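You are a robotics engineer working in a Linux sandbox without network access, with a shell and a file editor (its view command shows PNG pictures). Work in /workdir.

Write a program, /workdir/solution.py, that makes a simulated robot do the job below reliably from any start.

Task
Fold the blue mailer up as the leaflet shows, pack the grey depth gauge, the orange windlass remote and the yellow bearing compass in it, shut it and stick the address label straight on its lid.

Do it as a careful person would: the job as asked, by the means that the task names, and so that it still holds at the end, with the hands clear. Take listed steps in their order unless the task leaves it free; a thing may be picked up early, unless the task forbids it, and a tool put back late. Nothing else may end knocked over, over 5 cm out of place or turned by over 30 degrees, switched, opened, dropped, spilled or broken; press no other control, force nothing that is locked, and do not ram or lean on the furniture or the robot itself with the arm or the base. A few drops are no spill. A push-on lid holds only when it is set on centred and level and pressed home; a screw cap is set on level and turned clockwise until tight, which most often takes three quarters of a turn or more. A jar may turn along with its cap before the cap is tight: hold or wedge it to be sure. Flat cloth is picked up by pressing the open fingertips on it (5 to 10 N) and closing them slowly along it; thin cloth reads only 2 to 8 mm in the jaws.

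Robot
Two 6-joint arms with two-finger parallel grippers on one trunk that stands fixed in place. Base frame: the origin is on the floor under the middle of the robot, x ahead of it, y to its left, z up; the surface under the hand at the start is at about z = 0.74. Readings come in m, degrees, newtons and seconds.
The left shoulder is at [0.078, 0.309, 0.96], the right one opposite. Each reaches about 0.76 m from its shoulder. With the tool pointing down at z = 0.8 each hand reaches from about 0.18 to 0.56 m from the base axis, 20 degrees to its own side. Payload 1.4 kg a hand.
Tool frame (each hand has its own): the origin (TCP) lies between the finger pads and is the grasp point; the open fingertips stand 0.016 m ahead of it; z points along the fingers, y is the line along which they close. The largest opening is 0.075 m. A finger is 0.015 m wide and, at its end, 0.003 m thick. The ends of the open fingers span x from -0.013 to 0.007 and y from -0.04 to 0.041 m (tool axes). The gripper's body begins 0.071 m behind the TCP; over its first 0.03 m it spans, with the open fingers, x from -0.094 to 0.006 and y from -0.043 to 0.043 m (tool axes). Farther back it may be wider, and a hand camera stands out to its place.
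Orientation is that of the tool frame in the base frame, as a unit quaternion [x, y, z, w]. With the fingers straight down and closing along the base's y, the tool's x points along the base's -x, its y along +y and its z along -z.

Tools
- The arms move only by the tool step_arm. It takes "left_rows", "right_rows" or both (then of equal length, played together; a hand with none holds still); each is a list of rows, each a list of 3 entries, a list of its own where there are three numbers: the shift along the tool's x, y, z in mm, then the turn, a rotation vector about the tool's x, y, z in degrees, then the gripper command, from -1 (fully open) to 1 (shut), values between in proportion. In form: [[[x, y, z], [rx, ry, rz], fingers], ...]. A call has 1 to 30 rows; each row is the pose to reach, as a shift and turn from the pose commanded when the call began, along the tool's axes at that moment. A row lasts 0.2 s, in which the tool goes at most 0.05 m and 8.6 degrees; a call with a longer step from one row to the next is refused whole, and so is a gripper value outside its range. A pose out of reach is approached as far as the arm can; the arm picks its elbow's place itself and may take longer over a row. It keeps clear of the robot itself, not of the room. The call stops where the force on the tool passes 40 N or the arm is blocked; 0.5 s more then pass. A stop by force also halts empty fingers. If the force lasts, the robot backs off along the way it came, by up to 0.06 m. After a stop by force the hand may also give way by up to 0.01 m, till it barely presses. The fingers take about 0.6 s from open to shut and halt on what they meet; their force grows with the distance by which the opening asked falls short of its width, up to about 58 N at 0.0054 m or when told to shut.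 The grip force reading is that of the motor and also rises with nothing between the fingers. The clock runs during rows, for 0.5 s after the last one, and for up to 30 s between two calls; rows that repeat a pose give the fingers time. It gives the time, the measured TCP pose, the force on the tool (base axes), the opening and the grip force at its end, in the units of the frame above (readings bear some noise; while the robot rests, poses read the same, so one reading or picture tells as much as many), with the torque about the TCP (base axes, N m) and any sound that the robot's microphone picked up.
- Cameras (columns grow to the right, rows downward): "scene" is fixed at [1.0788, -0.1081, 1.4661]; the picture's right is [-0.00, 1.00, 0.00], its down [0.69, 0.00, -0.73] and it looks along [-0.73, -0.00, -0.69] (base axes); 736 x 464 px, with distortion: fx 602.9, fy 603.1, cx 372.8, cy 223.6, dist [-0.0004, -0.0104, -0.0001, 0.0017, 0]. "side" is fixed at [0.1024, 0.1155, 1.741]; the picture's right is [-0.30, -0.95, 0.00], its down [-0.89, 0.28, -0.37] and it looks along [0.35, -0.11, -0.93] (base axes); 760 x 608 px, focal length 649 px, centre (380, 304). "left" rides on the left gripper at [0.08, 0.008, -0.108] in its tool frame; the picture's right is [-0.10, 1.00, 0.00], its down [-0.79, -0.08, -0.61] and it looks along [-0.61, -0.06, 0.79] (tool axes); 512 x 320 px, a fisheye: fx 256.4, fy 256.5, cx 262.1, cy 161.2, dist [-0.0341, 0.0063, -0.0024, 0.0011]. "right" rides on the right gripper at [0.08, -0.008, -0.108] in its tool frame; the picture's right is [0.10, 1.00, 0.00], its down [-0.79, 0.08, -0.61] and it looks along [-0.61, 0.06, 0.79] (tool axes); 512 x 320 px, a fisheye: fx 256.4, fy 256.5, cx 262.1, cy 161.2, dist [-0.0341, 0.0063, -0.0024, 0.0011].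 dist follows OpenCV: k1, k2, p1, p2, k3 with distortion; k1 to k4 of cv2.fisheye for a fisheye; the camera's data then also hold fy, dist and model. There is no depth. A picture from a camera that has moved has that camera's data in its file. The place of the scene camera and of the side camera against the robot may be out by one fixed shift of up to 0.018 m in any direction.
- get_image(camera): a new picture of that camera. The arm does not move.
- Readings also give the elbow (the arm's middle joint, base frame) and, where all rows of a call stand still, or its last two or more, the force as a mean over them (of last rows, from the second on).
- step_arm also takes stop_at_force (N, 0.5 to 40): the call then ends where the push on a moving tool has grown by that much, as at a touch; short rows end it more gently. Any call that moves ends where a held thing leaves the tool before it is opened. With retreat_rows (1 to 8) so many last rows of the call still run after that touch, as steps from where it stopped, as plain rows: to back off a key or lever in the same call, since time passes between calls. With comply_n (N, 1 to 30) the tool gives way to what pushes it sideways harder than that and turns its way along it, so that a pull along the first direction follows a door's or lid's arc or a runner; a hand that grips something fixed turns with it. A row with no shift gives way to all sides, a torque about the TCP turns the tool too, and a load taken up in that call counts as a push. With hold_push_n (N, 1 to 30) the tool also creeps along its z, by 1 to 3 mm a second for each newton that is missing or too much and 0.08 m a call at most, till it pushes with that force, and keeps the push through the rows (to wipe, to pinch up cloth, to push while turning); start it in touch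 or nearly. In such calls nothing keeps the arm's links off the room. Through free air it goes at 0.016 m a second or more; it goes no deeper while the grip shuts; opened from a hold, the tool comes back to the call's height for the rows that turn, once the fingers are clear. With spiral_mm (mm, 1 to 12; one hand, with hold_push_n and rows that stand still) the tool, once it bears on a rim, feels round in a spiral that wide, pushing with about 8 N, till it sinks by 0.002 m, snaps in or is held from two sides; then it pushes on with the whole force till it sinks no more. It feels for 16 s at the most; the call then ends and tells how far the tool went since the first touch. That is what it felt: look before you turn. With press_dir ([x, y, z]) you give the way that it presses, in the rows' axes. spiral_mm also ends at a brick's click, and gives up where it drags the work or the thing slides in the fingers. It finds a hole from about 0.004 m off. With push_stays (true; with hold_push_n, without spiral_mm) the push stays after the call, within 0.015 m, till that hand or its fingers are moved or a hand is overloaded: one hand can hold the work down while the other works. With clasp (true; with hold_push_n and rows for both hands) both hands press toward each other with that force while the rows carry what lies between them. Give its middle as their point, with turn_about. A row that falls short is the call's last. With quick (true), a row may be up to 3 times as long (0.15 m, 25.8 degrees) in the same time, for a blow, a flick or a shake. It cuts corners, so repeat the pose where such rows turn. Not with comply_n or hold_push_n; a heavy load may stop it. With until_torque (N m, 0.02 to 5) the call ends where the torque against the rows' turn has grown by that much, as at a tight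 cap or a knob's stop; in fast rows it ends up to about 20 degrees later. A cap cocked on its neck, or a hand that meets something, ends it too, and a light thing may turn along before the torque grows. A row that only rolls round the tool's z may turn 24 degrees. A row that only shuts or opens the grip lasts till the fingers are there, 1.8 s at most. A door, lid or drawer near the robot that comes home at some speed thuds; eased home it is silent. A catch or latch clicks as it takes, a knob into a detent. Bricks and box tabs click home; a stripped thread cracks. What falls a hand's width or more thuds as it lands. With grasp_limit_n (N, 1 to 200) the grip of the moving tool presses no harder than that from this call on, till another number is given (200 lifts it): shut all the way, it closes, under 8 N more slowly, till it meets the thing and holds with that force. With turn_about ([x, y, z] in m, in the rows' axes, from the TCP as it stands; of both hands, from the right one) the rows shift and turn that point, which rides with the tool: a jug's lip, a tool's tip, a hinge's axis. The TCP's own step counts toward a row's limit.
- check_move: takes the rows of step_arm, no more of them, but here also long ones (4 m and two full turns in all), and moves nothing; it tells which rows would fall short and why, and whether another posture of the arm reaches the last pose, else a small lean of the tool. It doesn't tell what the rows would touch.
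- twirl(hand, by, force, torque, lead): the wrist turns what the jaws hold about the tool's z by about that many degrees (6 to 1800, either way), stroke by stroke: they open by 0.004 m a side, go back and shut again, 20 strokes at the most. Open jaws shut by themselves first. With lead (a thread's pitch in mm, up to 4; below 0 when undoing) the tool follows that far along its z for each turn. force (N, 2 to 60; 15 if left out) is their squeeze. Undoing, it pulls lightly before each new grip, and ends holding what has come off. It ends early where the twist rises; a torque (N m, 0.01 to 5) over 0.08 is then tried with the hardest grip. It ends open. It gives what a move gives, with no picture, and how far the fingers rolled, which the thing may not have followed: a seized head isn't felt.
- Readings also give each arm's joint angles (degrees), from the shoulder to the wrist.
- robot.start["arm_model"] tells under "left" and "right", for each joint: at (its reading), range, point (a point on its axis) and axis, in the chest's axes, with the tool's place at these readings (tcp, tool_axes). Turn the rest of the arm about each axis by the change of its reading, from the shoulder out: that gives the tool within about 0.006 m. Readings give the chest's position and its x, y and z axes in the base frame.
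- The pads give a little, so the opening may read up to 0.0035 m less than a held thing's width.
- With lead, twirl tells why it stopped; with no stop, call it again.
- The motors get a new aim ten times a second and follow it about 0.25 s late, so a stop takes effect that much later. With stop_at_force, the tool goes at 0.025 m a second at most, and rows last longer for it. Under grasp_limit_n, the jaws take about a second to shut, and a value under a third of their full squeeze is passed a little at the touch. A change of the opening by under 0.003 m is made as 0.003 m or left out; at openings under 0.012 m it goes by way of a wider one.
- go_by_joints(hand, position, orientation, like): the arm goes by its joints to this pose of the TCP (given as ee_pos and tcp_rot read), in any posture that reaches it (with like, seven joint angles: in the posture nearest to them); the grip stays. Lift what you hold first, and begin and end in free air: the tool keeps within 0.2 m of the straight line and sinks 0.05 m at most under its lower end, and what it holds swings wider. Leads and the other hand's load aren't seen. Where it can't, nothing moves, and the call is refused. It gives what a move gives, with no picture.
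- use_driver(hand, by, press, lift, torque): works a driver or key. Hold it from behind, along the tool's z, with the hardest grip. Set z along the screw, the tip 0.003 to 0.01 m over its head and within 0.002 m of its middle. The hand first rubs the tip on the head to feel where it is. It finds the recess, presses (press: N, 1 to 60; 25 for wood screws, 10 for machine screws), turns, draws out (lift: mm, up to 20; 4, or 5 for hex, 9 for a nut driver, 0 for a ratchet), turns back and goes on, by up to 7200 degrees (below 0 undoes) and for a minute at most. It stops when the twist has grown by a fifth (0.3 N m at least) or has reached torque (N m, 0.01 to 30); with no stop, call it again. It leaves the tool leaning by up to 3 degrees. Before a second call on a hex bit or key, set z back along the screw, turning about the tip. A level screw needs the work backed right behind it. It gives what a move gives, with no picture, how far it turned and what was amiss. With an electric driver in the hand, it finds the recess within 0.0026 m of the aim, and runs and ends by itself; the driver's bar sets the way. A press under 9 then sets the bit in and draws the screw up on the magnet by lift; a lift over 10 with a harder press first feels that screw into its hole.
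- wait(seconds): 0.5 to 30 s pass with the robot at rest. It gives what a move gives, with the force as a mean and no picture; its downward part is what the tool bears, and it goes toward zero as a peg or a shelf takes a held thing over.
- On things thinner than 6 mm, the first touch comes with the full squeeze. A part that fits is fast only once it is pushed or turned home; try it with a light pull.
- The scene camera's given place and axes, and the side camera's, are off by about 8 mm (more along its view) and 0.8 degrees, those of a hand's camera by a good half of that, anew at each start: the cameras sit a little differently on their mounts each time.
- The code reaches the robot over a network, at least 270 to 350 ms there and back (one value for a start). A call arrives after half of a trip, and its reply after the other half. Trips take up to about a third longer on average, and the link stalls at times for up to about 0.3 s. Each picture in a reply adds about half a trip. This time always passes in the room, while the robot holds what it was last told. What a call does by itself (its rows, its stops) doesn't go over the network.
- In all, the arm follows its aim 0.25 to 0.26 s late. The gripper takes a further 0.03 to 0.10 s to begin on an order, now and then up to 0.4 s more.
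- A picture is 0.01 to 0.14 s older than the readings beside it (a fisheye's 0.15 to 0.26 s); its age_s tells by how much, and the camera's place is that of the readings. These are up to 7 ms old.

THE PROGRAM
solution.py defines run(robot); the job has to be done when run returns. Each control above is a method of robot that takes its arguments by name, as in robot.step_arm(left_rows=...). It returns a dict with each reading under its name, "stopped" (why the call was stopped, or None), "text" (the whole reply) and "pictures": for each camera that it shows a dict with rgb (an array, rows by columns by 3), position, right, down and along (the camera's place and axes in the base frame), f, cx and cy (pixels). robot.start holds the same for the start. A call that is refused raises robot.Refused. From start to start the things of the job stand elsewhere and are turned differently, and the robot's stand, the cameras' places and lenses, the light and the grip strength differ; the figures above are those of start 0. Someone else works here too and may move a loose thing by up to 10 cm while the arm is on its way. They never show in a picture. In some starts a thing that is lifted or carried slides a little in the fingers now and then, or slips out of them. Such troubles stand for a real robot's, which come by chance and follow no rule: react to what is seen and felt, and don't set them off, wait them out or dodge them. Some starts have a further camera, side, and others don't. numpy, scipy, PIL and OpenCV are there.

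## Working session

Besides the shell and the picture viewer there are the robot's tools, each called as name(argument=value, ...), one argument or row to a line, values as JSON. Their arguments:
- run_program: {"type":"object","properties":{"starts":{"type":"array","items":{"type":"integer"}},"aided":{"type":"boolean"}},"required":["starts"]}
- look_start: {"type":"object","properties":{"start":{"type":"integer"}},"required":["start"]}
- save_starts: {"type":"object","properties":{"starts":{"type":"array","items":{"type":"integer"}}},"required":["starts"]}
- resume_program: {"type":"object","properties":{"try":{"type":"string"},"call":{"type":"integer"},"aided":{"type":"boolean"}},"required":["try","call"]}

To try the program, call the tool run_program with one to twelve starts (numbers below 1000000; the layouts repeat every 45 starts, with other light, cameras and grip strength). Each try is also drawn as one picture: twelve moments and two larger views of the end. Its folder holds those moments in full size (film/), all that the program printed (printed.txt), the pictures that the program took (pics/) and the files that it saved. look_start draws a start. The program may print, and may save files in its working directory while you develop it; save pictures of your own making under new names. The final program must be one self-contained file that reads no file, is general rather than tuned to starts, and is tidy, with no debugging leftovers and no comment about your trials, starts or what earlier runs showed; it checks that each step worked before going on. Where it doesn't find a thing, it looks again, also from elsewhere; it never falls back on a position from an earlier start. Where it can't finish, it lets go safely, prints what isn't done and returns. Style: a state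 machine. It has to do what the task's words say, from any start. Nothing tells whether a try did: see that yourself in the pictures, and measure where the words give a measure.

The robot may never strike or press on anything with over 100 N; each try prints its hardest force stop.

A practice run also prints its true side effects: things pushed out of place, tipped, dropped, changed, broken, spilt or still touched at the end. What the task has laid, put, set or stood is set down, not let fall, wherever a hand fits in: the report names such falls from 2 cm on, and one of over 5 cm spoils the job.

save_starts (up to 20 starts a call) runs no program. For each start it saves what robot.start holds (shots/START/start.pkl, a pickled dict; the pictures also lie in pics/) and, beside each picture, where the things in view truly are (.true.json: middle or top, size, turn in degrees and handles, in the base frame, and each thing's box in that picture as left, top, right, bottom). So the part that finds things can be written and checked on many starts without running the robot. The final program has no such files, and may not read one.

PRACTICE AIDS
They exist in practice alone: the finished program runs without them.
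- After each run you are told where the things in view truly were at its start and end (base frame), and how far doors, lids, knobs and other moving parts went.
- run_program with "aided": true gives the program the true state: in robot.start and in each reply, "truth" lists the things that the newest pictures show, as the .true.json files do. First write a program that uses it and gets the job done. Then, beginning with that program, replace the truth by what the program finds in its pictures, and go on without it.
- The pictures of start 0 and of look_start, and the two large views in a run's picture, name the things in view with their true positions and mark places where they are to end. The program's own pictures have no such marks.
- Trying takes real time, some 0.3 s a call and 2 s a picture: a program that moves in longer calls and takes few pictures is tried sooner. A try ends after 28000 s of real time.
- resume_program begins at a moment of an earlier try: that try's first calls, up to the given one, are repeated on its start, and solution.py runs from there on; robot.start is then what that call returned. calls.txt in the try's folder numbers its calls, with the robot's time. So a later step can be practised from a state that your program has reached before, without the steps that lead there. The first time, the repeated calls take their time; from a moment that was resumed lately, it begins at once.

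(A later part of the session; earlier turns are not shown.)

```bash
cd /workdir/dev; cat mk.sh; cat x_dev.py; cat e40.py; cat z80_run.py; wc -l p*.py
```

```text
#!/bin/bash
cd /workdir/dev; cat p[0-9][0-9]_*.py "$@" > ../solution.py; python3 -m py_compile ../solution.py; date


# ---- development harness
import sys, pickle, glob, os, time, traceback, collections
np.set_printoptions(precision=3,suppress=True,linewidth=200)
SHORT=lambda n:n.replace('blue mailer ','').replace('lid wing','wing').replace('wall top','top').replace(' wall','').replace('lid tuck','tuck').replace('tuck flap','tuck')
ABB=lambda k:k.replace('right ','R').replace('left ','L').replace(' ear','E').replace('front','fr').replace('back','bk')
class Spy:
    def __init__(s,robot,n=0): s.r=robot; s.n=n; s.truth={}; s.log=[]; s.job=None; s.fresh={}
    def __getattr__(s,k):
        a=getattr(s.r,k)
        if k in('start','Refused') or not callable(a): return a
        def f(**kw):
            try: r=a(**kw)
            finally: s.n+=1
            if k=='get_image':
                for t in r.get('truth') or []: s.truth[t['name']]=t; s.fresh[t['name']]=s.n
                s.log.append(dict(n=s.n,cam=kw['camera'],truth=r.get('truth'),state=freeze(s.job)))
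            elif r.get('stopped') or any(w in r.get('text','') for w in('out of reach','sound','click','heard')): P('  !!',s.n,r.get('stopped'),[l[:150] for l in r['text'].split('\n') if not l.startswith(('left_','right_','chest','time','stopped'))])
            return r
        return f
LINES=[]
def P(*a): LINES.append(' '.join(str(x) for x in a))
def freeze(j):
    def plain(o):
        if isinstance(o,dict): return {k:plain(v) for k,v in o.items() if k not in('robot','pictures','truth','arm_model','random','letting_go','step','hoist','taken')}
        if isinstance(o,(list,tuple)): return type(o)(plain(v) for v in o)
        if type(o).__name__=='View': return dict(__cls='View',**{k:v for k,v in o.__dict__.items() if k in('size','focal','centre','fisheye','dist','nominal','camera')})
        if type(o).__name__ in('Arm','Motion','Eyes','Room','Mailer','Linkage') or o is j: return dict(__cls=type(o).__name__,**plain({k:v for k,v in o.__dict__.items() if not(k=='arms' and o is not j)}))
        if isinstance(o,np.ndarray): return o.copy()
        return o
    return plain(j)
def thaw(d,robot,cls=None):
    def build(o):
        if isinstance(o,dict) and '__cls' in o:
            x=object.__new__((cls or Dev) if o is d else globals()[o['__cls']]); x.__dict__.update({k:build(v) for k,v in o.items() if k!='__cls'}); return x
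        if isinstance(o,dict): return {k:build(v) for k,v in o.items()}
        if isinstance(o,(list,tuple)): return type(o)(build(v) for v in o)
        return o.copy() if isinstance(o,np.ndarray) else o
    j=build(d)
    for a in j.arms.values(): a.step=None
    for v in getattr(j.eyes,'last',{}).values(): v.mask=np.zeros(v.size[::-1],np.uint8)
    j.motion.arms=j.eyes.arms=j.arms; j.motion.robot=j.eyes.robot=robot; j.random=np.random.default_rng(1); j.letting_go=None; j.hoist=None
    for k,v in DEFAULTS.items(): j.__dict__.setdefault(k,copy.copy(v))
    return j
DEFAULTS={'put_off':[],'item':None,'cramped':False,'labelled':False,'taken':None}
def true_folds(j): return {SHORT(t['name']):t['now'] for t in j.motion.robot.truth.values() if 'now' in t}
def brief(F): return ' '.join('%s=%.0f'%(ABB(k),v) for k,v in F.items() if abs(v)>=1.5 and not 88.5<v<91.5 or k in('lid',) and abs(v)>1.5)
def errs(j):
    T=true_folds(j); F=j.motion.robot.fresh
    return ' '.join('%s %.0f/%.0f'%(ABB(k),j.mailer.folds[k],v) for k,v in T.items() if abs(v-j.mailer.folds[k])>2.5 and k.split()[-1] not in('top',) and not(k.split()[0] in j.locked and 'inner' in k))
def tr(j,n):
    t=j.motion.robot.truth.get({'label':'address label'}.get(n,n))
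    return '%s yaw %.0f tilt %.0f'%(t['centre'],t['yaw'],t['tilt']) if t else '-'
def sp(p): return '(%.3f %.3f %.0f)'%tuple(p)
class Dev(Job):
    def choose(s,options,hold=None):
        t=time.process_time(); r=super().choose(options,hold)
        P('  choose %.1f'%r[0],r[1].hand[0],r[1].numbers.round(3).tolist(),s.margins(r[1].hand,r[1].build(*r[1].numbers[:,None]))[0].round(1) if r[0]<.7 else '',*(('help %.1f'%r[2].margin,r[2].numbers.round(2).tolist()) if r[2] else ()),'%.0fs'%(time.process_time()-t)); return r
    def station(s,errands):
        t=time.process_time(); r=super().station(errands); P('  station %.1f'%r[0],sp(r[1]),errands[0].hand[0],'%.0fs'%(time.process_time()-t)); return r
    def plan(s,errand,other=None):
        r=super().plan(errand,other)
        if sys._getframe(2).f_code.co_name=='rake_item': P('  rake %.1f'%r.margin,np.round(errand.build.args,3).tolist(),r.numbers.round(3).tolist(),s.margins(r.hand,r.build(*r.numbers[:,None]))[0].round(1))
        return r
    def slide(s,spot):
        r=super().slide(spot); P('  slide',r,sp(spot),'->',sp(spot_of(s.mailer.place))); return r
    def look(s,views,*a,**k):
        f=super().look(views,*a,**k); R=k.get('ranges') or {}
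        P('  ',s.motion.robot.n,'look',''.join(v.camera[0] for v in views),'q%.2f'%f.quality,sp(spot_of(s.mailer.place)),' '.join('%s=%.0f%s'%(ABB(n),f.mailer.folds[n],'' if f.shows(n) else '?') for n in R),'|',errs(s)); return f
    def sight(s,name,views):
        r=super().sight(name,views); P('  ',s.motion.robot.n,'sight',name.split()[-1],r,'%.2f'%MATCH[0],sp(spot_of(s.places[name])) if r else '',tr(s,name)); return r
    def check_grip(s,shape,views,doubt,sag=np.eye(4)):
        e=s.arms[s.carrier].pose@inverse(s.grip)@sag; r=super().check_grip(shape,views,doubt,sag); d=inverse(e)@MATCH[1] if len(MATCH)>1 else e
        P('  ',s.motion.robot.n,'grip',r,'%.2f'%MATCH[0],(1000*d[:2,3]).round(1),'%.1f'%yaw_of(d),'expected',e[:3,3].round(3),'%.0f'%yaw_of(e),tr(s,s.item or 'label')); return r
    def grasp(s,hand,steps,*a):
        try: super().grasp(hand,steps,*a)
        finally:
            if steps['shut']: P('  ',s.motion.robot.n,'grasp',hand[0],'%.1f'%(1000*s.arms[hand].opening))
MATCH=[0]; _refine=refine
def refine(*a,**k):
    r=_refine(*a,**k); MATCH[:]=r[::-1]; return r
_wait=Motion.wait
def _spy_wait(s,seconds):
    _wait(s,seconds)
    if seconds>=3 and isinstance(s.robot,Spy) and PEEK:
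        j=s.robot.job; j.eyes.view('scene'); T=true_folds(j)
        P('  ',s.robot.n,'held',' '.join('%s=%.1f'%(ABB(n),T.get(n,-99)) for n in j.unsure),' '.join('%s op %.1f lag %.1f F %s'%(h[0],1000*a.opening,1000*apart(a.pose,a.meant)[0],a.force.round()) for h,a in s.arms.items() if a.load.any()))
Motion.wait=_spy_wait; PEEK=True
TRACED={'pinch','roll_side','seat_side','raise_side','shut_lid','lay_item','peel_label','lay_label'}
PEEKED={'seat_side','shut_lid'}
_order=Motion.order; CALLS=[]
def _spy_order(s,tool,**k):
    spy=s.robot; stack=[]; f=sys._getframe(1)
    while f: stack.append(f.f_code.co_name); f=f.f_back
    line=[fr.lineno for fr in traceback.extract_stack() if fr.name in TRACED|{'push_over','crank_over','squeeze_over'}]
    try: _order(s,tool,**k)
    finally:
        if isinstance(spy,Spy) and spy.job is not None:
            j=spy.job; free=any(w in stack for w in('travel','settle','arrive','approach','recover','verify','prepare'))
            r=dict(n=spy.n,tool=tool,stack=stack[:8],line=line,t=s.reply['time'],stopped=s.reply['stopped'],args={a:b for a,b in k.items() if 'rows' not in a},rows={h:len(k.get(h+'_rows',())) for h in SIDE},
                arms={h:dict(pose=a.pose,meant=a.meant,aim=a.aim.copy(),goal=a.goal.copy(),reading=a.reading.copy(),load=np.array(a.load),force=a.force.copy(),opening=a.opening,grip=a.grip,squeeze=a.squeeze,moment=s.reply.get(h+'_moment')) for h,a in s.arms.items()},
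                place=j.mailer.place if j.mailer else None)
            if PEEK and tool=='step_arm' and not free and PEEKED&set(stack):
                reply=spy.r.get_image(camera='scene'); spy.n+=1
                r['truth']=reply.get('truth'); spy.log.append(dict(n=spy.n,cam='scene',truth=r['truth'],state=freeze(j),peek=1))
            CALLS.append(r)
Motion.order=_spy_order
def stored(run,n): return pickle.load(open('/workdir/runs/%s/cp.pkl'%run,'rb'))[n]
def drive(robot,resume=None,until='done',cls=None,patience=99,state=None):
    spy=Spy(robot); cps={}
    if resume:
        first,d=stored(*resume); spy.n=resume[1]; j=thaw(d,spy,cls); state=state or first
    else: j=(cls or Dev)(spy); state='survey'
    spy.job=j; visits=collections.Counter(); hurt=False; sets=[]; times=[]
    try:
        while state not in('done',until) and visits[state]<min(STATES[state][1],{'lock the walls':12}.get(state,99)) and len(sets)<=patience:
            visits[state]+=1
            try:
                if hurt: j.recover(); hurt=False
                cps[spy.n]=(state,freeze(j)); P('#',spy.n,state,'t%.0f cpu%.0f'%(j.motion.reply['time'],time.process_time()),'|',brief(true_folds(j)))
                state=getattr(j,STATES[state][0].__name__)()
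            except Setback as e:
                w=[f.name for f in traceback.extract_tb(e.__traceback__)][1:]; P('  SETBACK',spy.n,e,'/'.join(w)); hurt=True; sets.append('%d %s: %s'%(spy.n,state,str(e)[:70]))
        if not hurt: cps[spy.n]=(state,freeze(j))
    except Exception: P(traceback.format_exc()); print(traceback.format_exc()[-900:])
    finally:
        if type(robot).__name__!='Nobody':
            pickle.dump(cps,open('cp.pkl','wb')); pickle.dump(spy.log,open('log.pkl','wb')); pickle.dump(CALLS,open('calls.pkl','wb')); open('trace.txt','w').write('\n'.join(LINES)+'\n')
            print('END',state,spy.n,'t%.0f cpu%.0f'%(j.motion.reply['time'],time.process_time()),brief(true_folds(j))); print('\n'.join(sets[:8]))
    return j,state,sets
def run(robot): drive(robot,patience=6)


def run(robot):
    job, state, visits, upset = Job(robot), 'survey', dict.fromkeys(STATES, 0), False
    while state != 'done':
        work, patience = STATES[state]
        visits[state] += 1
        if visits[state] > patience:
            job.give_up()
            print(f'Stopped at "{state}". Not done: {", ".join(job.left_to_do()) or "nothing"}.')
            return
        try:
            if upset:
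                job.recover()
            state, upset = work(job), False
        except Setback as setback:
            print(f'Setback at "{state}": {setback}')
            upset = True
    print('The mailer is folded, packed, shut and labelled.')
   187 p10_base.py
    60 p15_body.py
    82 p20_model.py
    99 p25_view.py
   229 p30_fit.py
   228 p40_arm.py
   153 p42_room.py
    99 p44_things.py
   123 p45_eyes.py
   264 p50_work.py
   310 p55_flap.py
   111 p56_lid.py
    66 p57_pack.py
    64 p58_label.py
   426 p60_hands.py
   494 p70_job.py
    18 pk.py
     5 prof.py
  3018 total
```

```bash
cd /workdir/dev; cat p70_job.py
```

```text
# ---------------------------------------------------------------- the job

RAKING = {0.03: [EITHER, (-8, 8), (-8, 8), (-50, 50)], 0.0: [EITHER, (-90, 90), (-58, 58), (-45, 45)]}  # by opening
LAYING = [(-12, 12), (-180, 180)]
LABELLING = [(-0.028, 0.028), (-100, 100), (0, 40), EITHER, EITHER, (8, 40)]


class Job(Hands):
    """The states of the job. Each either finds its work done or does one step of it, and names the next state."""

    def __init__(self, robot):
        super().__init__(robot)
        self.places = {}  # of the board, the leaflet, the label and the items that are not packed
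        self.packed, self.labelled, self.front_top = [], False, 148
        self.item = None   # the item that is being packed
        self.put_off = []  # the items that were left for later, because they were hard to get at
        self.grip = None   # the tool's pose in the frame of what it carries
        self.taken = None  # the manoeuvre with which that was picked up

    def note(self, name, place):
        """Keeps a thing's place, and the hands away from it."""
        self.places[name] = place
        if name == 'board':
            foot = on_table(spot_of(place) - (0, 0, 180 * round(yaw_of(place) / 180)))
            self.places[name] = shift(0, 0, BOARD_TOP - TABLE) @ foot
            self.room.add(name, foot, (*BOARD.half, BOARD_TOP - TABLE))
            self.room.add('basket', foot @ shift(0.07, 0.25, 0), (0.23, 0.15, 0.1))
        elif name == 'leaflet':
            self.room.add(name, place @ shift(-0.003, 0, 0) @ LEAFLET_BOX, (0.1, 0.23, 0.16))
        elif name == 'label':
            self.room.add('feeder', on_table(spot_of(place @ shift(FEEDER[0], 0, 0))), (0.06, 0.06, FEEDER_TOP - TABLE))
            self.room.add(name, place, (*LABEL.half, 0.001))
        else:
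            self.room.add(name, place, (*ITEMS[name].half, ITEMS[name].height))

    def over_mailer(self, place, beyond=0.0):
        return depth_inside('floor', carry(inverse(self.mailer.place), place[:3, 3])) > -beyond

    def ground_at(self, place):
        """The level and the shades of what an item would lie on there."""
        if (abs(carry(inverse(self.places['board']), place[:3, 3])[:2]) < BOARD.half).all():
            return BOARD_TOP, ('green',)
        if self.over_mailer(place):
            return TABLE + CARD, ('blue',)
        return TABLE, GROUND

    def sight(self, name, views):
        """Looks for a thing where it was, then round about, then everywhere; tells whether the views show it."""
        shape, level = {'board': (BOARD, BOARD_TOP), 'label': (LABEL, FEEDER_TOP)}.get(name) or (ITEMS[name], BOARD_TOP)

        def guesses():
            if name in self.places:
                yield self.places[name].copy()
            for known in [name] + ['board'] * (name in ITEMS):
                if known in self.places:
                    x, y = self.places[known][:2, 3]
                    yield search(views, shape, level, region=(x - 0.16, x + 0.16, y - 0.14, y + 0.14))[0]
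            yield search(views, shape, level)[0]

        for place in guesses():
            other = ('dark', 'wood') if name == 'label' else None
            if name in ITEMS:
                place[2, 3], other = self.ground_at(place)
            place, match = refine(views, shape, place, (0.01, 0.01, 10), self.random, card=self.mailer.frames(), other=other)
            if match > 0.42 and not (name == 'label' and self.over_mailer(place, 0.03)):
                self.note(name, place)
                return True
        return False

    def seek_out(self, name, hand, point=None):
        """Looks for a thing from near where it was, and if need be from other places."""
        point = self.places[name][:3, 3] if point is None else point
        for wander in (0, 0.04, 0.1, 0.2):
            view = self.behold(hand, point + wander * unit(self.random.normal(size=3) * (1, 1, 0)))
            if self.sight(name, [view] + (self.eyes.views(*self.eyes.fixed) if wander else [])):
                return
        raise Setback(f'the {name} is not to be seen')

    def approach(self, name, errand):
        """Takes a hand to the start of its errand at a loose thing, looks at that again, and gives the manoeuvre."""
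        first, before = errand()['hover'][0], self.places[name]
        self.travel(errand.hand, first.pose, first.told)
        seen = self.sight(name, self.eyes.views(errand.hand, 'scene'))
        if not seen:
            self.seek_out(name, errand.hand)
        way, angle = apart(before, self.places[name])
        if way > 0.012 or angle > 10:
            raise Setback(f'the {name} is not where it was')
        if not seen:
            self.travel(errand.hand, first.pose, first.told)
        self.room.remove(name)
        steps = errand()
        self.motion.move(errand.hand, steps['hover'])
        self.motion.settle([errand.hand])
        return steps

    def check_grip(self, shape, views, doubt, sag=np.eye(4)):
        """Looks how a thing lies in the fingers, in which it may have slid; tells whether the views show it there."""
        expected = self.arms[self.carrier].pose @ inverse(self.grip) @ sag
        place, match = refine(views, shape, expected, doubt, self.random)
        way, angle = apart(expected, place)
        if match > 0.42 and (way > 0.004 or angle > 3):
            self.grip = inverse(place) @ expected @ self.grip
        return match > 0.3

    def left_to_do(self):
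        done = {'fold the mailer up': len(self.locked) == 2} | {f'pack the {name}': name in self.packed for name in ITEMS}
        done |= {'shut the lid': self.mailer is not None and self.mailer.folds['lid'] > 84, 'stick the label on': self.labelled}
        return [step for step in done if not done[step]]

    def give_up(self):
        """Puts back what a hand carries, and takes both hands away."""
        with contextlib.suppress(Setback):
            if self.carrier:
                hand, steps, self.carrier = self.carrier, self.taken, None
                self.travel(hand, steps['lift'][-1].pose, 0)
                self.motion.move(hand, steps['lift'][::-1] + steps['shut'] + 2 * steps['enter'] + steps['hover'], speed=0.012, slips=3)
        with contextlib.suppress(Setback):
            self.cramped = True
            self.recover()

    def survey(self):
        self.find_blank()
        self.calibrate()
        return 'find the things'

    def find_things(self):
        middle, fixed = self.mailer.place[:3, 3], self.eyes.views(*self.eyes.fixed)
        ahead = [self.behold(hand, middle + (0.33, 0.1 * s, 0), unit(2 * X - Z), 0.1) for hand, s in SIDE.items()]
        aside = {hand: middle + (0.17, 0.31 * s, 0) for hand, s in SIDE.items()}
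        views = self.look(ahead + [self.behold(hand, aside[hand], radius=0.1) for hand in SIDE] + fixed).views
        leaflet, score = search(views[:4], LEAFLET, TABLE, 0.003, 2, yaws=(-14, 15),
                                region=(middle[0] + 0.22, middle[0] + 0.55, middle[1] - 0.45, middle[1] + 0.45))
        if score > 0.45:
            self.note('leaflet', leaflet)
        for name in ('board', 'label', *ITEMS):
            hand = 'right' if name == 'label' else 'left'
            if not self.sight(name, views):
                self.seek_out(name, hand, self.places['board'][:3, 3] if name in ITEMS else aside[hand])
        self.wish = vector(0.385, min(self.places['board'][1, 3] - 0.34, -0.06), 5)
        return 'crease the flaps'

    def crease_flaps(self):
        """Creases the inner walls, so that a finger fits under them, and stands the back ears up."""
        folds = self.mailer.folds
        inners = [side + ' inner' for side in SIDE if folds[side + ' inner'] < 9]
        ears = sorted((side + ' back ear' for side in ('right', 'left') if folds[side + ' back ear'] < 76), key=lambda name: -folds[name])
        for name in inners:
            if not ears or (folds[ears[0]] < 6 and self.choose(self.pinching(name, (-0.012, 0.012)))[0] > TIGHT):
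                self.pinch(name, (-0.012, 0.012))
                return 'crease the flaps'
        if not ears:
            return 'lift the back'
        if folds[ears[0]] < 6:
            self.pinch(max(ears, key=lambda name: min(self.choose(self.pinching(name, (0.075, 0.104)))[0], ROOMY)), (0.075, 0.104))
        else:
            self.push_over(ears[0], (0.075, 0.104), 148, 15)
        return 'crease the flaps'

    def hoisting(self, tops, end=None):
        return [option for top in tops for side in ('right', 'left')
                for option in self.cranking(side + ' back ear', 'back', [top], BACK_EAR_GRIP, [side], end)]

    def lift_back(self):
        """Creases the back wall, which lifts the lid off the table."""
        back = self.mailer.folds['back']
        if back > 41:
            return 'fold the front'
        self.crank_over('back', self.hoisting([90, 84] if back > 18 else [90, 84, 58]), dict.fromkeys(['back'] + self.handles(), 3))
        return 'lift the back'

    def fold_front(self):
        front = self.mailer.folds['front']
        if front > 85.5:
            return 'fold the ears'
        if front < 17:
            self.pinch('front', (-0.085, 0.085))
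        else:
            self.front_top = min(self.front_top + (88 - front) / 0.6, 156) if front > 70 else 148
            self.push_over('front', (-0.085, 0.085), self.front_top, 21)
        return 'fold the front'

    def fold_ears(self):
        for name in [side + part for part in (' front ear', ' back ear') for side in ('right', 'left')]:
            angle, along = self.mailer.folds[name], (-0.112, -0.085) if 'front' in name else (0.085, 0.112)
            if not 76 < angle < 97:
                options = self.cranking(name, name, [147 if angle < 90 else 86], [along, (0.02, 0.045), (-130, 130), EITHER],
                                        hands_for(name), 85)
                self.crank_over(name, options, {name: 3}, 25)
                return 'fold the ears'
        return 'lock the walls'

    def hoist_back(self):
        """One hand raises the back wall by its ear and holds it, so that the other can roll the far side wall in."""
        top = 89.5 - 0.4 * self.mailer.folds['lid']
        options = [[hoist, self.raising(side, {'back': 90}), self.rolling(side, {'back': 90, side + ' outer': 45})]
                   for hoist, in self.hoisting([top], top) for side in [OTHER[hoist.hand]]]
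        options.sort(key=lambda option: -self.mailer.folds[option[1].hand + ' outer'] // 25)
        worker, steps = self.begin(options, self.bearing_down(), dict.fromkeys(['back'] + self.handles(), 3))
        hand, last = worker.hand, steps['work'][-1]
        self.grasp(hand, steps, 200)
        self.unsure = {'back': (30, 90)}
        self.motion.move(hand, steps['work'])
        hold = Step(last.pose, CARD, -8 * Z, told=0, moment=last.moment)
        self.motion.move(hand, [hold] * 2)
        self.mailer = self.mailer.folded({'back': 88})
        self.let_go()
        self.look(self.eyes.views(OTHER[hand], 'scene'), doubts={'back': 3, 'lid': 3})
        if self.mailer.folds['back'] < 84:
            raise Setback('the back wall is not upright')
        self.hoist, self.unsure = (hand, hold, steps['leave']), {}
        return 'lock the walls'

    def lock_walls(self):
        if self.locked:
            self.wish = vector(0.37, min(self.places['board'][1, 3] - 0.23, 0), 0)
        if len(self.locked) == 2:
            return 'fetch an item'
        if not self.locked and not self.hoist:
            return 'hoist the back'
        side = OTHER[self.locked[0] if self.locked else self.hoist[0]]
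        outer, top, inner = (self.mailer.folds[name] for name in wall_parts(side))
        if outer > 82 and top + inner > 165:
            self.seat_side(side)
        elif outer > 30:
            self.roll_side(side)
        elif inner < 42:
            self.raise_side(side)
        else:
            options = self.cranking(side + ' inner', side + ' outer', (86, 72), INNER_GRIP, [side])
            self.crank_over(side + ' outer', options, {side + ' inner': 3}, 25)
        return 'lock the walls'

    def laying(self, grip, cant, spin):
        shape = ITEMS[self.item]
        slot = self.mailer.place @ shift(*SLOTS[self.item], CARD) @ frame(turn(Z, spin if shape.turns == 1 else 90 + 90 * sign(spin)))
        return lay(self.mailer, shape, slot, grip, cant)

    def grips(self, askew, leans=None):
        """The bounds of the numbers for taking the item; by default with a lean at which it is easily laid in."""
        shape = ITEMS[self.item]
        along, askew, easy = (0.4 * shape.half[0], askew, (-40, -25)) if shape.turns > 1 else (0, 180, (-45, -41))
        return [(-along, along), leans or easy, EITHER, (-askew, askew), (-8, 8)]

    def taking(self, place, *p):
        return take(self.mailer, ITEMS[self.item], place, item_grip(ITEMS[self.item], *p[:3]), *p[3:])

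    def rake_item(self):
        """Pushes or pulls the item to where it is easier to take; tells whether there was a way to."""
        name, shape = self.item, ITEMS[self.item]

        def afterwards(heading, length, *grip):
            half, end = (self.places[name] @ frame(position=scaled(turn(Z, heading)[:, 0], share * length)) for share in (0.5, 1))
            steps = self.taking(end, *grip)
            steps.margins += [self.room.gaps(moved_balls(place, item_balls(shape) + (0, 0, 0.009, 0))).min(-1) / 0.004 for place in (half, end)]
            if self.ground_at(self.places[name])[0] == BOARD_TOP:
                steps.margins.append((BOARD.half - abs(carry(inverse(self.places['board']), end[..., :3, 3])[..., :2])).min(-1) / 0.03)
            steps.liking = steps.liking - 2 * length
            return steps

        def raking(*p):
            return rake(self.mailer, shape, self.places[name], *p)

        ends = [(self.plan(Errand('left', functools.partial(afterwards, heading), [(0.015, 0.16)] + self.grips(12))), heading)
                for heading in range(0, 360, 90 if shape.turns > 1 else 45)]
        errands = [Errand('left', functools.partial(raking, heading, end.numbers[0], opening), bounds)
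                   for end, heading in sorted(ends, key=lambda pair: -pair[0].margin) if end.margin > 0.35
                   for opening, bounds in RAKING.items()]
        worker = errands and self.roomiest(errands, self.parked('right'), 0.45)
        if not errands or worker.margin < 0.1:
            return False
        steps = self.approach(name, worker)
        self.motion.move('left', steps['enter'] + steps['work'] + steps['leave'], speed=0.006)
        self.note(name, steps['work'][-1].pose @ inverse(steps['work'][0].pose) @ self.places[name])
        return True

    def fetch_item(self):
        """Takes the next item. One that is hard to get at waits for the others, and is then raked to a better place."""
        if self.carrier:
            return 'lay the item'
        waiting = [name for name in ITEMS if name not in self.packed]
        if not waiting:
            return 'fold the lid flaps'
        for name in waiting:
            self.note(name, self.places[name])
        name = self.item = min(waiting, key=lambda name: (not self.over_mailer(self.places[name]), self.put_off.count(name)))
        self.park('right')
        self.seek_out(name, 'left')
        shape, place = ITEMS[name], self.places[name]
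        self.room.remove(name)
        if self.over_mailer(place):
            self.packed.append(name)
            self.item = None
            return 'fetch an item'

        def packing(*p):
            return fetching(self.taking(self.places[name], *p[:5]), self.laying(item_grip(shape, *p[:3]), *p[5:]))

        if all(self.choose(either(SIDE, build, bounds))[0] < 0.55 for build, bounds in (
                (functools.partial(self.taking, place), self.grips(18)), (packing, self.grips(20, (-42, 42)) + LAYING))):
            turns = self.put_off.count(name) + 2 * (len(waiting) == 1)
            if turns and self.rake_item():
                return 'fetch an item'
            self.put_off.append(name)
            if turns < 2:
                return 'fetch an item'
        worker = self.prepare(either(SIDE, packing, self.grips(28, (-45, 45)) + LAYING))[0]
        self.park(OTHER[worker.hand])
        steps = self.approach(name, worker)
        self.grasp(worker.hand, steps, 25, 2 * shape.half[1] - 0.008)
        self.carrier, self.taken, self.grip = worker.hand, steps, item_grip(shape, *worker.numbers[:3])
        self.motion.move(worker.hand, steps['lift'], speed=0.015)
        return 'lay the item'

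    def lay_item(self):
        name, hand = self.item, self.carrier
        if not hand:
            return 'fetch an item'
        shape = ITEMS[name]
        if self.arms[hand].opening < 2 * shape.half[1] - 0.008:
            print(f'The {name} has slipped out of the fingers.')
            self.carrier = None
            return 'fetch an item'
        self.park(OTHER[hand])
        worker = self.plan(Errand(hand, lambda *p: self.laying(self.grip, *p), LAYING), self.posture(OTHER[hand]))
        self.arrive(worker, held=moved_balls(inverse(self.grip), item_balls(shape)))
        self.check_grip(shape, [self.eyes.last[hand]], (0.025, 0.001, 1))
        steps = worker()
        self.motion.move(hand, steps['hover'] + steps['lower'], speed=0.012)
        self.carrier, self.places[name] = None, shift(0, 0, CARD) @ on_table(spot_of(steps['lower'][-1].pose @ inverse(self.grip)))
        self.motion.move(hand, steps['leave'], speed=0.012, slips=3)
        return 'fetch an item'

    def fold_lid_flaps(self):
        folds = self.mailer.folds
        for name in ('right wing', 'left wing'):
            if folds[name] < 35:
                options = self.cranking(name, name, (110, 98), [(0.15, 0.235), (0.015, 0.048), (-100, 100), EITHER], [name.split()[0]], gap=0.018)
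                self.crank_over(name, options, {name: 3, 'lid': 3})
                return 'fold the lid flaps'
            if folds[name] < 83:
                self.squeeze_over(name, 158)
                return 'fold the lid flaps'
        if folds['tuck'] > 36:
            return 'shut the lid'
        options = self.cranking('tuck', 'tuck', (90, 80), [(-0.08, 0.08), (0.012, 0.05), (-110, 110), EITHER], SIDE, gap=0.018)
        self.crank_over('tuck', options, {'tuck': 3, 'lid': 3})
        return 'fold the lid flaps'

    def labelling(self):
        def build(across, askew, pitch, flip, about, slope):
            shut = self.mailer.folded({'lid': 90, 'tuck': 90})
            steps = fetching(peel(shut, self.places['label'], across, askew, pitch, flip),
                             apply_label(shut, label_held(across, askew, pitch, flip), about, slope))
            steps.liking = steps.liking - (pitch / 50) ** 2 - (askew / 150) ** 2
            return steps

        self.room.remove('label')
        return Errand('right', build, LABELLING)

    def shut_lid(self):
        """One hand stands behind the mailer while the other one shuts it."""
        lid, tuck = self.mailer.folds['lid'], self.mailer.folds['tuck']
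        if lid > 84 and tuck > 80:
            return 'clear away' if self.labelled else 'peel the label'
        if lid > 62:
            return 'open the lid' if lid + tuck < 165 else 'press the lid'

        def backing(worker):
            states, along = self.states_of(worker), worker.numbers[0]
            return [Errand(OTHER[worker.hand], lambda *p: backstop(states(), *p), [(along - 0.012, along + 0.012)] + ANY_LEAN)]

        options = either(SIDE, lambda *p: shut(self.mailer, *p), [(-0.03, 0.03), (0.022, 0.04), (-15, 20), (-40, 40), EITHER])
        worker, steps = self.begin([option + [self.labelling()] for option in options], backing, {'tuck': 2, 'lid': 3})
        hand, self.unsure = worker.hand, {'lid': (0, 92), 'tuck': (40, 110)}
        self.motion.move(hand, steps['enter'], speed=0.012, grasp_limit_n=200)
        self.motion.move(hand, steps['tip'], speed=0.008)
        self.mailer = steps['tip'][-1].card
        self.motion.follow({hand: steps['lead']}, 0.003, speed=0.005, slips=3)
        self.mailer = self.mailer.folded({'lid': 88, 'tuck': 92})
        self.motion.move(hand, steps['press'], speed=0.006, rate=3, slips=3)
        self.motion.wait(10)
        self.motion.move(hand, steps['leave'], speed=0.01)
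        self.let_go()
        self.check_lid()
        return 'shut the lid'

    def check_lid(self):
        """Looks at the mailer's front from both sides, where a tuck that has missed its place would stand out."""
        front = carry(self.mailer.place, (-0.07, 0, 0.05))
        views = [self.behold(hand, front, turned(self.mailer.place, unit(-SIDE[hand] * Y - 0.8 * Z))) for hand in SIDE]
        guesses = [self.mailer.folded({'lid': lid, 'tuck': tuck}) for lid in range(50, 91, 4) for tuck in (45, 55, 65, 176 - 0.95 * lid)]
        self.mailer = guesses[coverage(self.look(views, 0.005, 2).views, guesses).argmax()]
        self.look(views, doubts={'lid': 4, 'tuck': 5 * (self.mailer.folds['tuck'] < 70)})
        self.unsure = {}

    def press_lid(self):
        worker, steps = self.begin(either(SIDE, lambda *p: press_home(self.mailer, *p), [(-0.04, 0.04)] + ANY_LEAN), doubts={'lid': 3})
        self.unsure = {'lid': (50, 92)}
        self.motion.move(worker.hand, steps['press'], speed=0.006)
        self.motion.wait(10)
        self.motion.move(worker.hand, steps['leave'], speed=0.01)
        self.check_lid()
        return 'shut the lid'

    def open_lid(self):
        """Lifts a lid that has come down with its tuck outside."""
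        options = self.cranking('tuck', 'lid', [40], [(-0.08, 0.08), (0.012, 0.05), (-130, 130), EITHER], SIDE, 40, 0.018)
        worker, steps = self.begin(options, doubts={'lid': 3, 'tuck': 3})
        self.grasp(worker.hand, steps)
        self.unsure = {'lid': (30, 92)}
        self.motion.move(worker.hand, steps['work'] + steps['leave'], speed=0.01, slips=3)
        self.verify(worker.hand, {'lid': 40})
        return 'shut the lid'

    def peel_label(self):
        if self.carrier:
            return 'lay the label'
        self.park('left')
        self.seek_out('label', 'right')
        worker = self.prepare([[self.labelling()]])[0]
        steps = self.approach('label', worker)
        self.motion.move('right', steps['enter'], speed=0.01)
        self.motion.settle(['right'])
        self.motion.move('right', steps['shut'], grasp_limit_n=200)
        self.carrier, self.taken, self.grip = 'right', steps, label_held(*worker.numbers[:4])
        self.motion.move('right', steps['lift'], speed=0.006)
        return 'lay the label'

    def lay_label(self):
        if not self.carrier:
            return 'press the label'
        self.park('left')
        worker = self.plan(Errand('right', lambda *p: apply_label(self.mailer, self.grip, *p), LABELLING[4:]), self.posture('left'))
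        self.travel('right', shift(0, 0, 0.02) @ worker()['hover'][0].pose, 0, moved_balls(inverse(self.grip), LABEL_BALLS))
        sag = label_point(LABEL_DROOP)
        label = self.arms['right'].pose @ inverse(self.grip) @ sag
        views = self.look([self.behold('left', label[:3, 3], -label[:3, 2], 0.04), self.eyes.view('scene')]).views
        if not self.check_grip(LABEL, views, (0.012, 0.02, 25), sag) and self.sight('label', self.eyes.views(*self.eyes.fixed)):
            print('The label is still on the feeder.')
            self.carrier = None
            return 'peel the label'
        steps = worker()
        self.motion.move('right', steps['hover'])
        self.motion.settle(['right'])
        self.motion.move('right', steps['lower'], speed=0.006)
        self.carrier = None
        self.motion.move('right', [step for step in steps['leave'] for _ in range(2)], speed=0.006, slips=3)
        return 'press the label'

    def press_label(self):
        self.park('left')
        spot = self.mailer.place @ shift(*LABEL_SPOT)
        views = self.look([self.behold('right', spot[:3, 3]), self.eyes.view('scene')]).views
        place, match = refine(views, LABEL, self.mailer.place @ shift(*LABEL_SPOT), (0.02, 0.02, 15), self.random, other=('blue',))
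        if match < 0.42:
            print('The label is not on the lid.')
            return 'peel the label'
        on_lid = inverse(self.mailer.place) @ place
        worker, steps = self.begin(either(('right', 'left'), lambda *p: dab(self.mailer, self.mailer.place @ on_lid, *p), [EITHER, (-30, 30)]))
        self.motion.move(worker.hand, steps['work'] + steps['leave'], speed=0.012)
        self.labelled = True
        self.check_lid()
        return 'shut the lid'

    def clear_away(self):
        for hand in SIDE:
            self.park(hand)
        return 'done'


# state: (what it does, how often it may be entered)
STATES = {
    'survey': (Job.survey, 4),
    'find the things': (Job.find_things, 4),
    'crease the flaps': (Job.crease_flaps, 18),
    'lift the back': (Job.lift_back, 8),
    'fold the front': (Job.fold_front, 14),
    'fold the ears': (Job.fold_ears, 10),
    'hoist the back': (Job.hoist_back, 6),
    'lock the walls': (Job.lock_walls, 24),
    'fetch an item': (Job.fetch_item, 28),
    'lay the item': (Job.lay_item, 12),
    'fold the lid flaps': (Job.fold_lid_flaps, 14),
    'shut the lid': (Job.shut_lid, 10),
    'press the lid': (Job.press_lid, 3),
    'open the lid': (Job.open_lid, 3),
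    'peel the label': (Job.peel_label, 5),
    'lay the label': (Job.lay_label, 4),
    'press the label': (Job.press_label, 4),
    'clear away': (Job.clear_away, 3),
}
```

```bash
cd /workdir/dev; ./mk.sh x_dev.py e40.py; wc ../solution.py
```

```text
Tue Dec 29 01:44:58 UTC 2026
  3127  19240 166390 ../solution.py
```

run_program(
  starts=[2,4,6,11,13,36,33,31,12,20,23,40],
  aided=true,
)

```text
start 2: the program ran to its end; ended at 2113 s after 1045 calls; force stops 0; side effects: none; picture: runs/071_start2/film.png
truly, at the start (base frame, m): blue mailer middle [0.243, -0.123, 0.741], turned -90.0 degrees; grey depth gauge middle [0.534, 0.19, 0.758], turned -93.0 degrees; blue mailer inside top [0.247, -0.123, 0.743], turned -90.0 degrees; orange windlass remote middle [0.444, 0.19, 0.758], turned -86.0 degrees; yellow bearing compass middle [0.359, 0.19, 0.758], turned -90.0 degrees; address label middle [0.424, -0.416, 0.815], turned -108.0 degrees; blue mailer right back ear middle [0.337, -0.25, 0.741], turned to 0.0 degrees (shut 90.0, open 0.0); blue mailer back wall middle [0.338, -0.123, 0.741], turned to -0.0 degrees (shut 90.0, open 0.0); blue mailer right lid wing middle [0.433, -0.24, 0.741], turned to 0.0 degrees (shut 90.0, open 0.0); blue mailer right outer wall middle [0.244, -0.26, 0.741], turned to 0.0 degrees (shut 90.0, open 0.0); blue mailer lid middle [0.432, -0.123, 0.741], turned to -0.0 degrees (shut 90.0, open 0.0); blue mailer right wall top middle [0.244, -0.297, 0.741], turned to 0.0 degrees (shut 90.0, open 0.0); blue mailer right inner wall middle [0.244, -0.333, 0.741], turned to 0.0 degrees (shut 90.0, open 0.0); blue mailer right front ear middle [0.15, -0.251, 0.741], turned to -0.0 degrees (shut 90.0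, open 0.0); blue mailer tuck flap middle [0.521, -0.122, 0.741], turned to -0.0 degrees (shut 90.0, open 0.0); blue mailer front wall middle [0.148, -0.124, 0.741], turned to 0.0 degrees (shut 90.0, open 0.0)
truly, at the end (base frame, m): blue mailer middle [0.364, -0.073, 0.741], turned -91.0 degrees; grey depth gauge middle [0.375, -0.018, 0.752], turned 177.0 degrees; blue mailer inside top [0.368, -0.073, 0.743], turned -91.0 degrees; orange windlass remote middle [0.368, -0.075, 0.752], turned 180.0 degrees; yellow bearing compass middle [0.359, -0.134, 0.752], turned -81.0 degrees; address label middle [0.365, -0.094, 0.808], turned -91.0 degrees; blue mailer right wall top middle [0.362, -0.174, 0.809], turned to 80.1 degrees (shut 90.0, open 0.0); label feeder middle [0.46, -0.428, 0.777], turned -108.0 degrees; blue mailer right front ear middle [0.328, -0.173, 0.774], turned to 89.6 degrees (shut 90.0, open 0.0); blue mailer right outer wall middle [0.362, -0.177, 0.775], turned to 89.7 degrees (shut 90.0, open 0.0); blue mailer right inner wall middle [0.362, -0.17, 0.777], turned to 99.2 degrees (shut 90.0, open 0.0); blue mailer right lid wing middle [0.363, -0.165, 0.781], turned to 91.7 degrees (shut 90.0, open 0.0); blue mailer right back ear middle [0.396, -0.174, 0.773], turned to 89.6 degrees (shut 90.0, open 0.0); teal crew t-shirt middle [0.522, 0.406, 0.774], its own corners (two of the hem, then the upper outer ends) [[0.488, 0.295, 0.751], [0.579, 0.401, 0.746], [0.565, 0.414, 0.758], [0.448, 0.367, 0.745]], the middle of its top edge [0.551, 0.469, 0.749], 19% lying open; white washing basket middle [0.53, 0.398, 0.77], turned 0.0 degrees; instrument board middle [0.449, 0.19, 0.744], turned -90.0 degrees
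truly, parts that move: blue mailer right back ear turns from 90 (shut) to 0 (open) degrees: 0 at the start, 0 to 151.9 on the way, 89.6 at the end; blue mailer back wall turns from 90 (shut) to 0 (open) degrees: -0 at the start, -0.1 to 91.1 on the way, 91.1 at the end; blue mailer right lid wing turns from 90 (shut) to 0 (open) degrees: 0 at the start, -0.8 to 154 on the way, 91.7 at the end; blue mailer right outer wall turns from 90 (shut) to 0 (open) degrees: 0 at the start, -0.1 to 90.4 on the way, 89.7 at the end; blue mailer lid turns from 90 (shut) to 0 (open) degrees: -0 at the start, -1.9 to 91.2 on the way, 91.1 at the end; blue mailer right wall top turns from 90 (shut) to 0 (open) degrees: 0 at the start, -0.2 to 99.5 on the way, 80.1 at the end; blue mailer right inner wall turns from 90 (shut) to 0 (open) degrees: 0 at the start, 0 to 110.5 on the way, 99.2 at the end; blue mailer right front ear turns from 90 (shut) to 0 (open) degrees: -0 at the start, -39.9 to 146.5 on the way, 89.6 at the end
END done 1045 t2112 cpu285 Rwing=92 lid=91 Rtop=80 Rinner=99 tuck=88 Linner=95 Ltop=84
339 fold the front: the arm fell short of a pose

start 4: the program ran to its end; ended at 2202 s after 1038 calls; force stops 0; side effects: none; picture: runs/071_start4/film.png
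truly, at the start (base frame, m): blue mailer middle [0.401, -0.137, 0.741], turned -74.0 degrees; grey depth gauge middle [0.686, 0.235, 0.758], turned -95.0 degrees; blue mailer inside top [0.405, -0.136, 0.743], turned -74.0 degrees; orange windlass remote middle [0.596, 0.238, 0.758], turned -88.0 degrees; yellow bearing compass middle [0.511, 0.241, 0.758], turned -92.0 degrees; address label middle [0.591, -0.439, 0.815], turned -81.0 degrees; blue mailer right inner wall middle [0.46, -0.339, 0.741], turned to 0.0 degrees (shut 90.0, open 0.0); blue mailer right front ear middle [0.347, -0.286, 0.741], turned to -0.0 degrees (shut 90.0, open 0.0); blue mailer right wall top middle [0.45, -0.304, 0.741], turned to 0.0 degrees (shut 90.0, open 0.0); blue mailer right outer wall middle [0.439, -0.269, 0.741], turned to 0.0 degrees (shut 90.0, open 0.0); label feeder middle [0.629, -0.433, 0.777], turned -81.0 degrees; blue mailer right back ear middle [0.527, -0.234, 0.741], turned to 0.0 degrees (shut 90.0, open 0.0); blue mailer front wall middle [0.31, -0.164, 0.741], turned to 0.0 degrees (shut 90.0, open 0.0)
truly, at the end (base frame, m): blue mailer middle [0.351, 0.002, 0.741], turned -90.0 degrees; grey depth gauge middle [0.362, 0.048, 0.752], turned 1.0 degrees; blue mailer inside top [0.355, 0.002, 0.743], turned -90.0 degrees; orange windlass remote middle [0.357, -0.005, 0.752], turned -179.0 degrees; yellow bearing compass middle [0.355, -0.056, 0.752], turned -96.0 degrees; address label middle [0.347, -0.016, 0.808], turned -89.0 degrees; blue mailer right wall top middle [0.351, -0.098, 0.809], turned to 80.2 degrees (shut 90.0, open 0.0); blue mailer left wall top middle [0.351, 0.102, 0.809], turned to 84.3 degrees (shut 90.0, open 0.0); blue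 mailer right outer wall middle [0.351, -0.101, 0.775], turned to 89.7 degrees (shut 90.0, open 0.0); blue mailer left outer wall middle [0.351, 0.106, 0.775], turned to 89.6 degrees (shut 90.0, open 0.0); blue mailer right inner wall middle [0.351, -0.094, 0.777], turned to 99.1 degrees (shut 90.0, open 0.0); blue mailer left inner wall middle [0.351, 0.098, 0.776], turned to 95.1 degrees (shut 90.0, open 0.0); blue mailer right lid wing middle [0.351, -0.089, 0.781], turned to 92.3 degrees (shut 90.0, open 0.0); blue mailer left lid wing middle [0.351, 0.093, 0.781], turned to 92.7 degrees (shut 90.0, open 0.0); label feeder middle [0.628, -0.433, 0.777], turned -81.0 degrees; instrument board middle [0.601, 0.238, 0.744], turned -92.0 degrees
truly, parts that move: blue mailer right inner wall turns from 90 (shut) to 0 (open) degrees: 0 at the start, 0 to 109.2 on the way, 99.1 at the end; blue mailer right front ear turns from 90 (shut) to 0 (open) degrees: -0 at the start, -43.9 to 146.9 on the way, 89.6 at the end; blue mailer right wall top turns from 90 (shut) to 0 (open) degrees: 0 at the start, -0.5 to 99.3 on the way, 80.2 at the end; blue mailer right outer wall turns from 90 (shut) to 0 (open) degrees: 0 at the start, 0 to 90.4 on the way, 89.7 at the end; blue mailer right back ear turns from 90 (shut) to 0 (open) degrees: 0 at the start, 0 to 147 on the way, 89.6 at the end; blue mailer front wall turns from 90 (shut) to 0 (open) degrees: 0 at the start, 0 to 150.8 on the way, 89.2 at the end; blue mailer left back ear turns from 90 (shut) to 0 (open) degrees: 0 at the start, 0 to 147.3 on the way, 89.6 at the end; blue mailer left lid wing turns from 90 (shut) to 0 (open) degrees: 0 at the start, 0 to 155.3 on the way, 92.7 at the end
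END done 1038 t2202 cpu309 Rinner=99 Rtop=80 Lwing=93 Linner=95 Ltop=84 lid=91 tuck=88 Rwing=92

start 6: the program ran to its end; ended at 2427 s after 1135 calls; force stops 1, the hardest at 40 N; side effects: none; picture: runs/071_start6/film.png
truly, at the start (base frame, m): blue mailer middle [0.245, -0.02, 0.741], turned -75.0 degrees; grey depth gauge middle [0.514, 0.3, 0.758], turned -104.0 degrees; blue mailer inside top [0.249, -0.019, 0.743], turned -75.0 degrees; orange windlass remote middle [0.426, 0.318, 0.758], turned -97.0 degrees; yellow bearing compass middle [0.343, 0.334, 0.758], turned -101.0 degrees; address label middle [0.43, -0.271, 0.815], turned -68.0 degrees; blue mailer back wall middle [0.337, 0.005, 0.741], turned to -0.0 degrees (shut 90.0, open 0.0); blue mailer front wall middle [0.154, -0.044, 0.741], turned to 0.0 degrees (shut 90.0, open 0.0); blue mailer right outer wall middle [0.281, -0.152, 0.741], turned to 0.0 degrees (shut 90.0, open 0.0); blue mailer right back ear middle [0.369, -0.119, 0.741], turned to 0.0 degrees (shut 90.0, open 0.0); blue mailer left outer wall middle [0.21, 0.113, 0.741], turned to 0.0 degrees (shut 90.0, open 0.0); blue mailer right wall top middle [0.29, -0.188, 0.741], turned to 0.0 degrees (shut 90.0, open 0.0); blue mailer right front ear middle [0.188, -0.167, 0.741], turned to -0.0 degrees (shut 90.0, open 0.0); blue mailer left back ear middle [0.303, 0.128, 0.741], turned to 0.0 degrees (shut 90.0, open 0.0); blue mailer lid middle [0.427, 0.029, 0.741], turned to -0.0 degrees (shut 90.0, open 0.0); blue mailer left front ear middle [0.122, 0.079, 0.741], turned to -0.0 degrees (shut 90.0, open 0.0)
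truly, at the end (base frame, m): blue mailer middle [0.376, -0.009, 0.741], turned -81.0 degrees; grey depth gauge middle [0.38, 0.049, 0.752], turned -178.0 degrees; blue mailer inside top [0.38, -0.008, 0.743], turned -81.0 degrees; orange windlass remote middle [0.374, -0.003, 0.752], turned -172.0 degrees; address label middle [0.378, -0.029, 0.808], turned -81.0 degrees; instrument board middle [0.431, 0.317, 0.744], turned -101.0 degrees; label feeder middle [0.465, -0.257, 0.777], turned -68.0 degrees; blue mailer right wall top middle [0.392, -0.107, 0.809], turned to 81.1 degrees (shut 90.0, open 0.0); blue mailer left wall top middle [0.36, 0.09, 0.809], turned to 82.4 degrees (shut 90.0, open 0.0); blue mailer right front ear middle [0.358, -0.113, 0.774], turned to 89.6 degrees (shut 90.0, open 0.0); blue mailer right outer wall middle [0.392, -0.111, 0.775], turned to 89.7 degrees (shut 90.0, open 0.0); blue mailer right inner wall middle [0.391, -0.104, 0.777], turned to 98.2 degrees (shut 90.0, open 0.0); blue mailer right lid wing middle [0.391, -0.1, 0.781], turned to 89.1 degrees (shut 90.0, open 0.0); blue mailer left outer wall middle [0.359, 0.094, 0.775], turned to 89.6 degrees (shut 90.0, open 0.0); blue mailer left inner wall middle [0.36, 0.087, 0.776], turned to 96.9 degrees (shut 90.0, open 0.0); blue mailer left back ear middle [0.393, 0.096, 0.773], turned to 89.6 degrees (shut 90.0, open 0.0)
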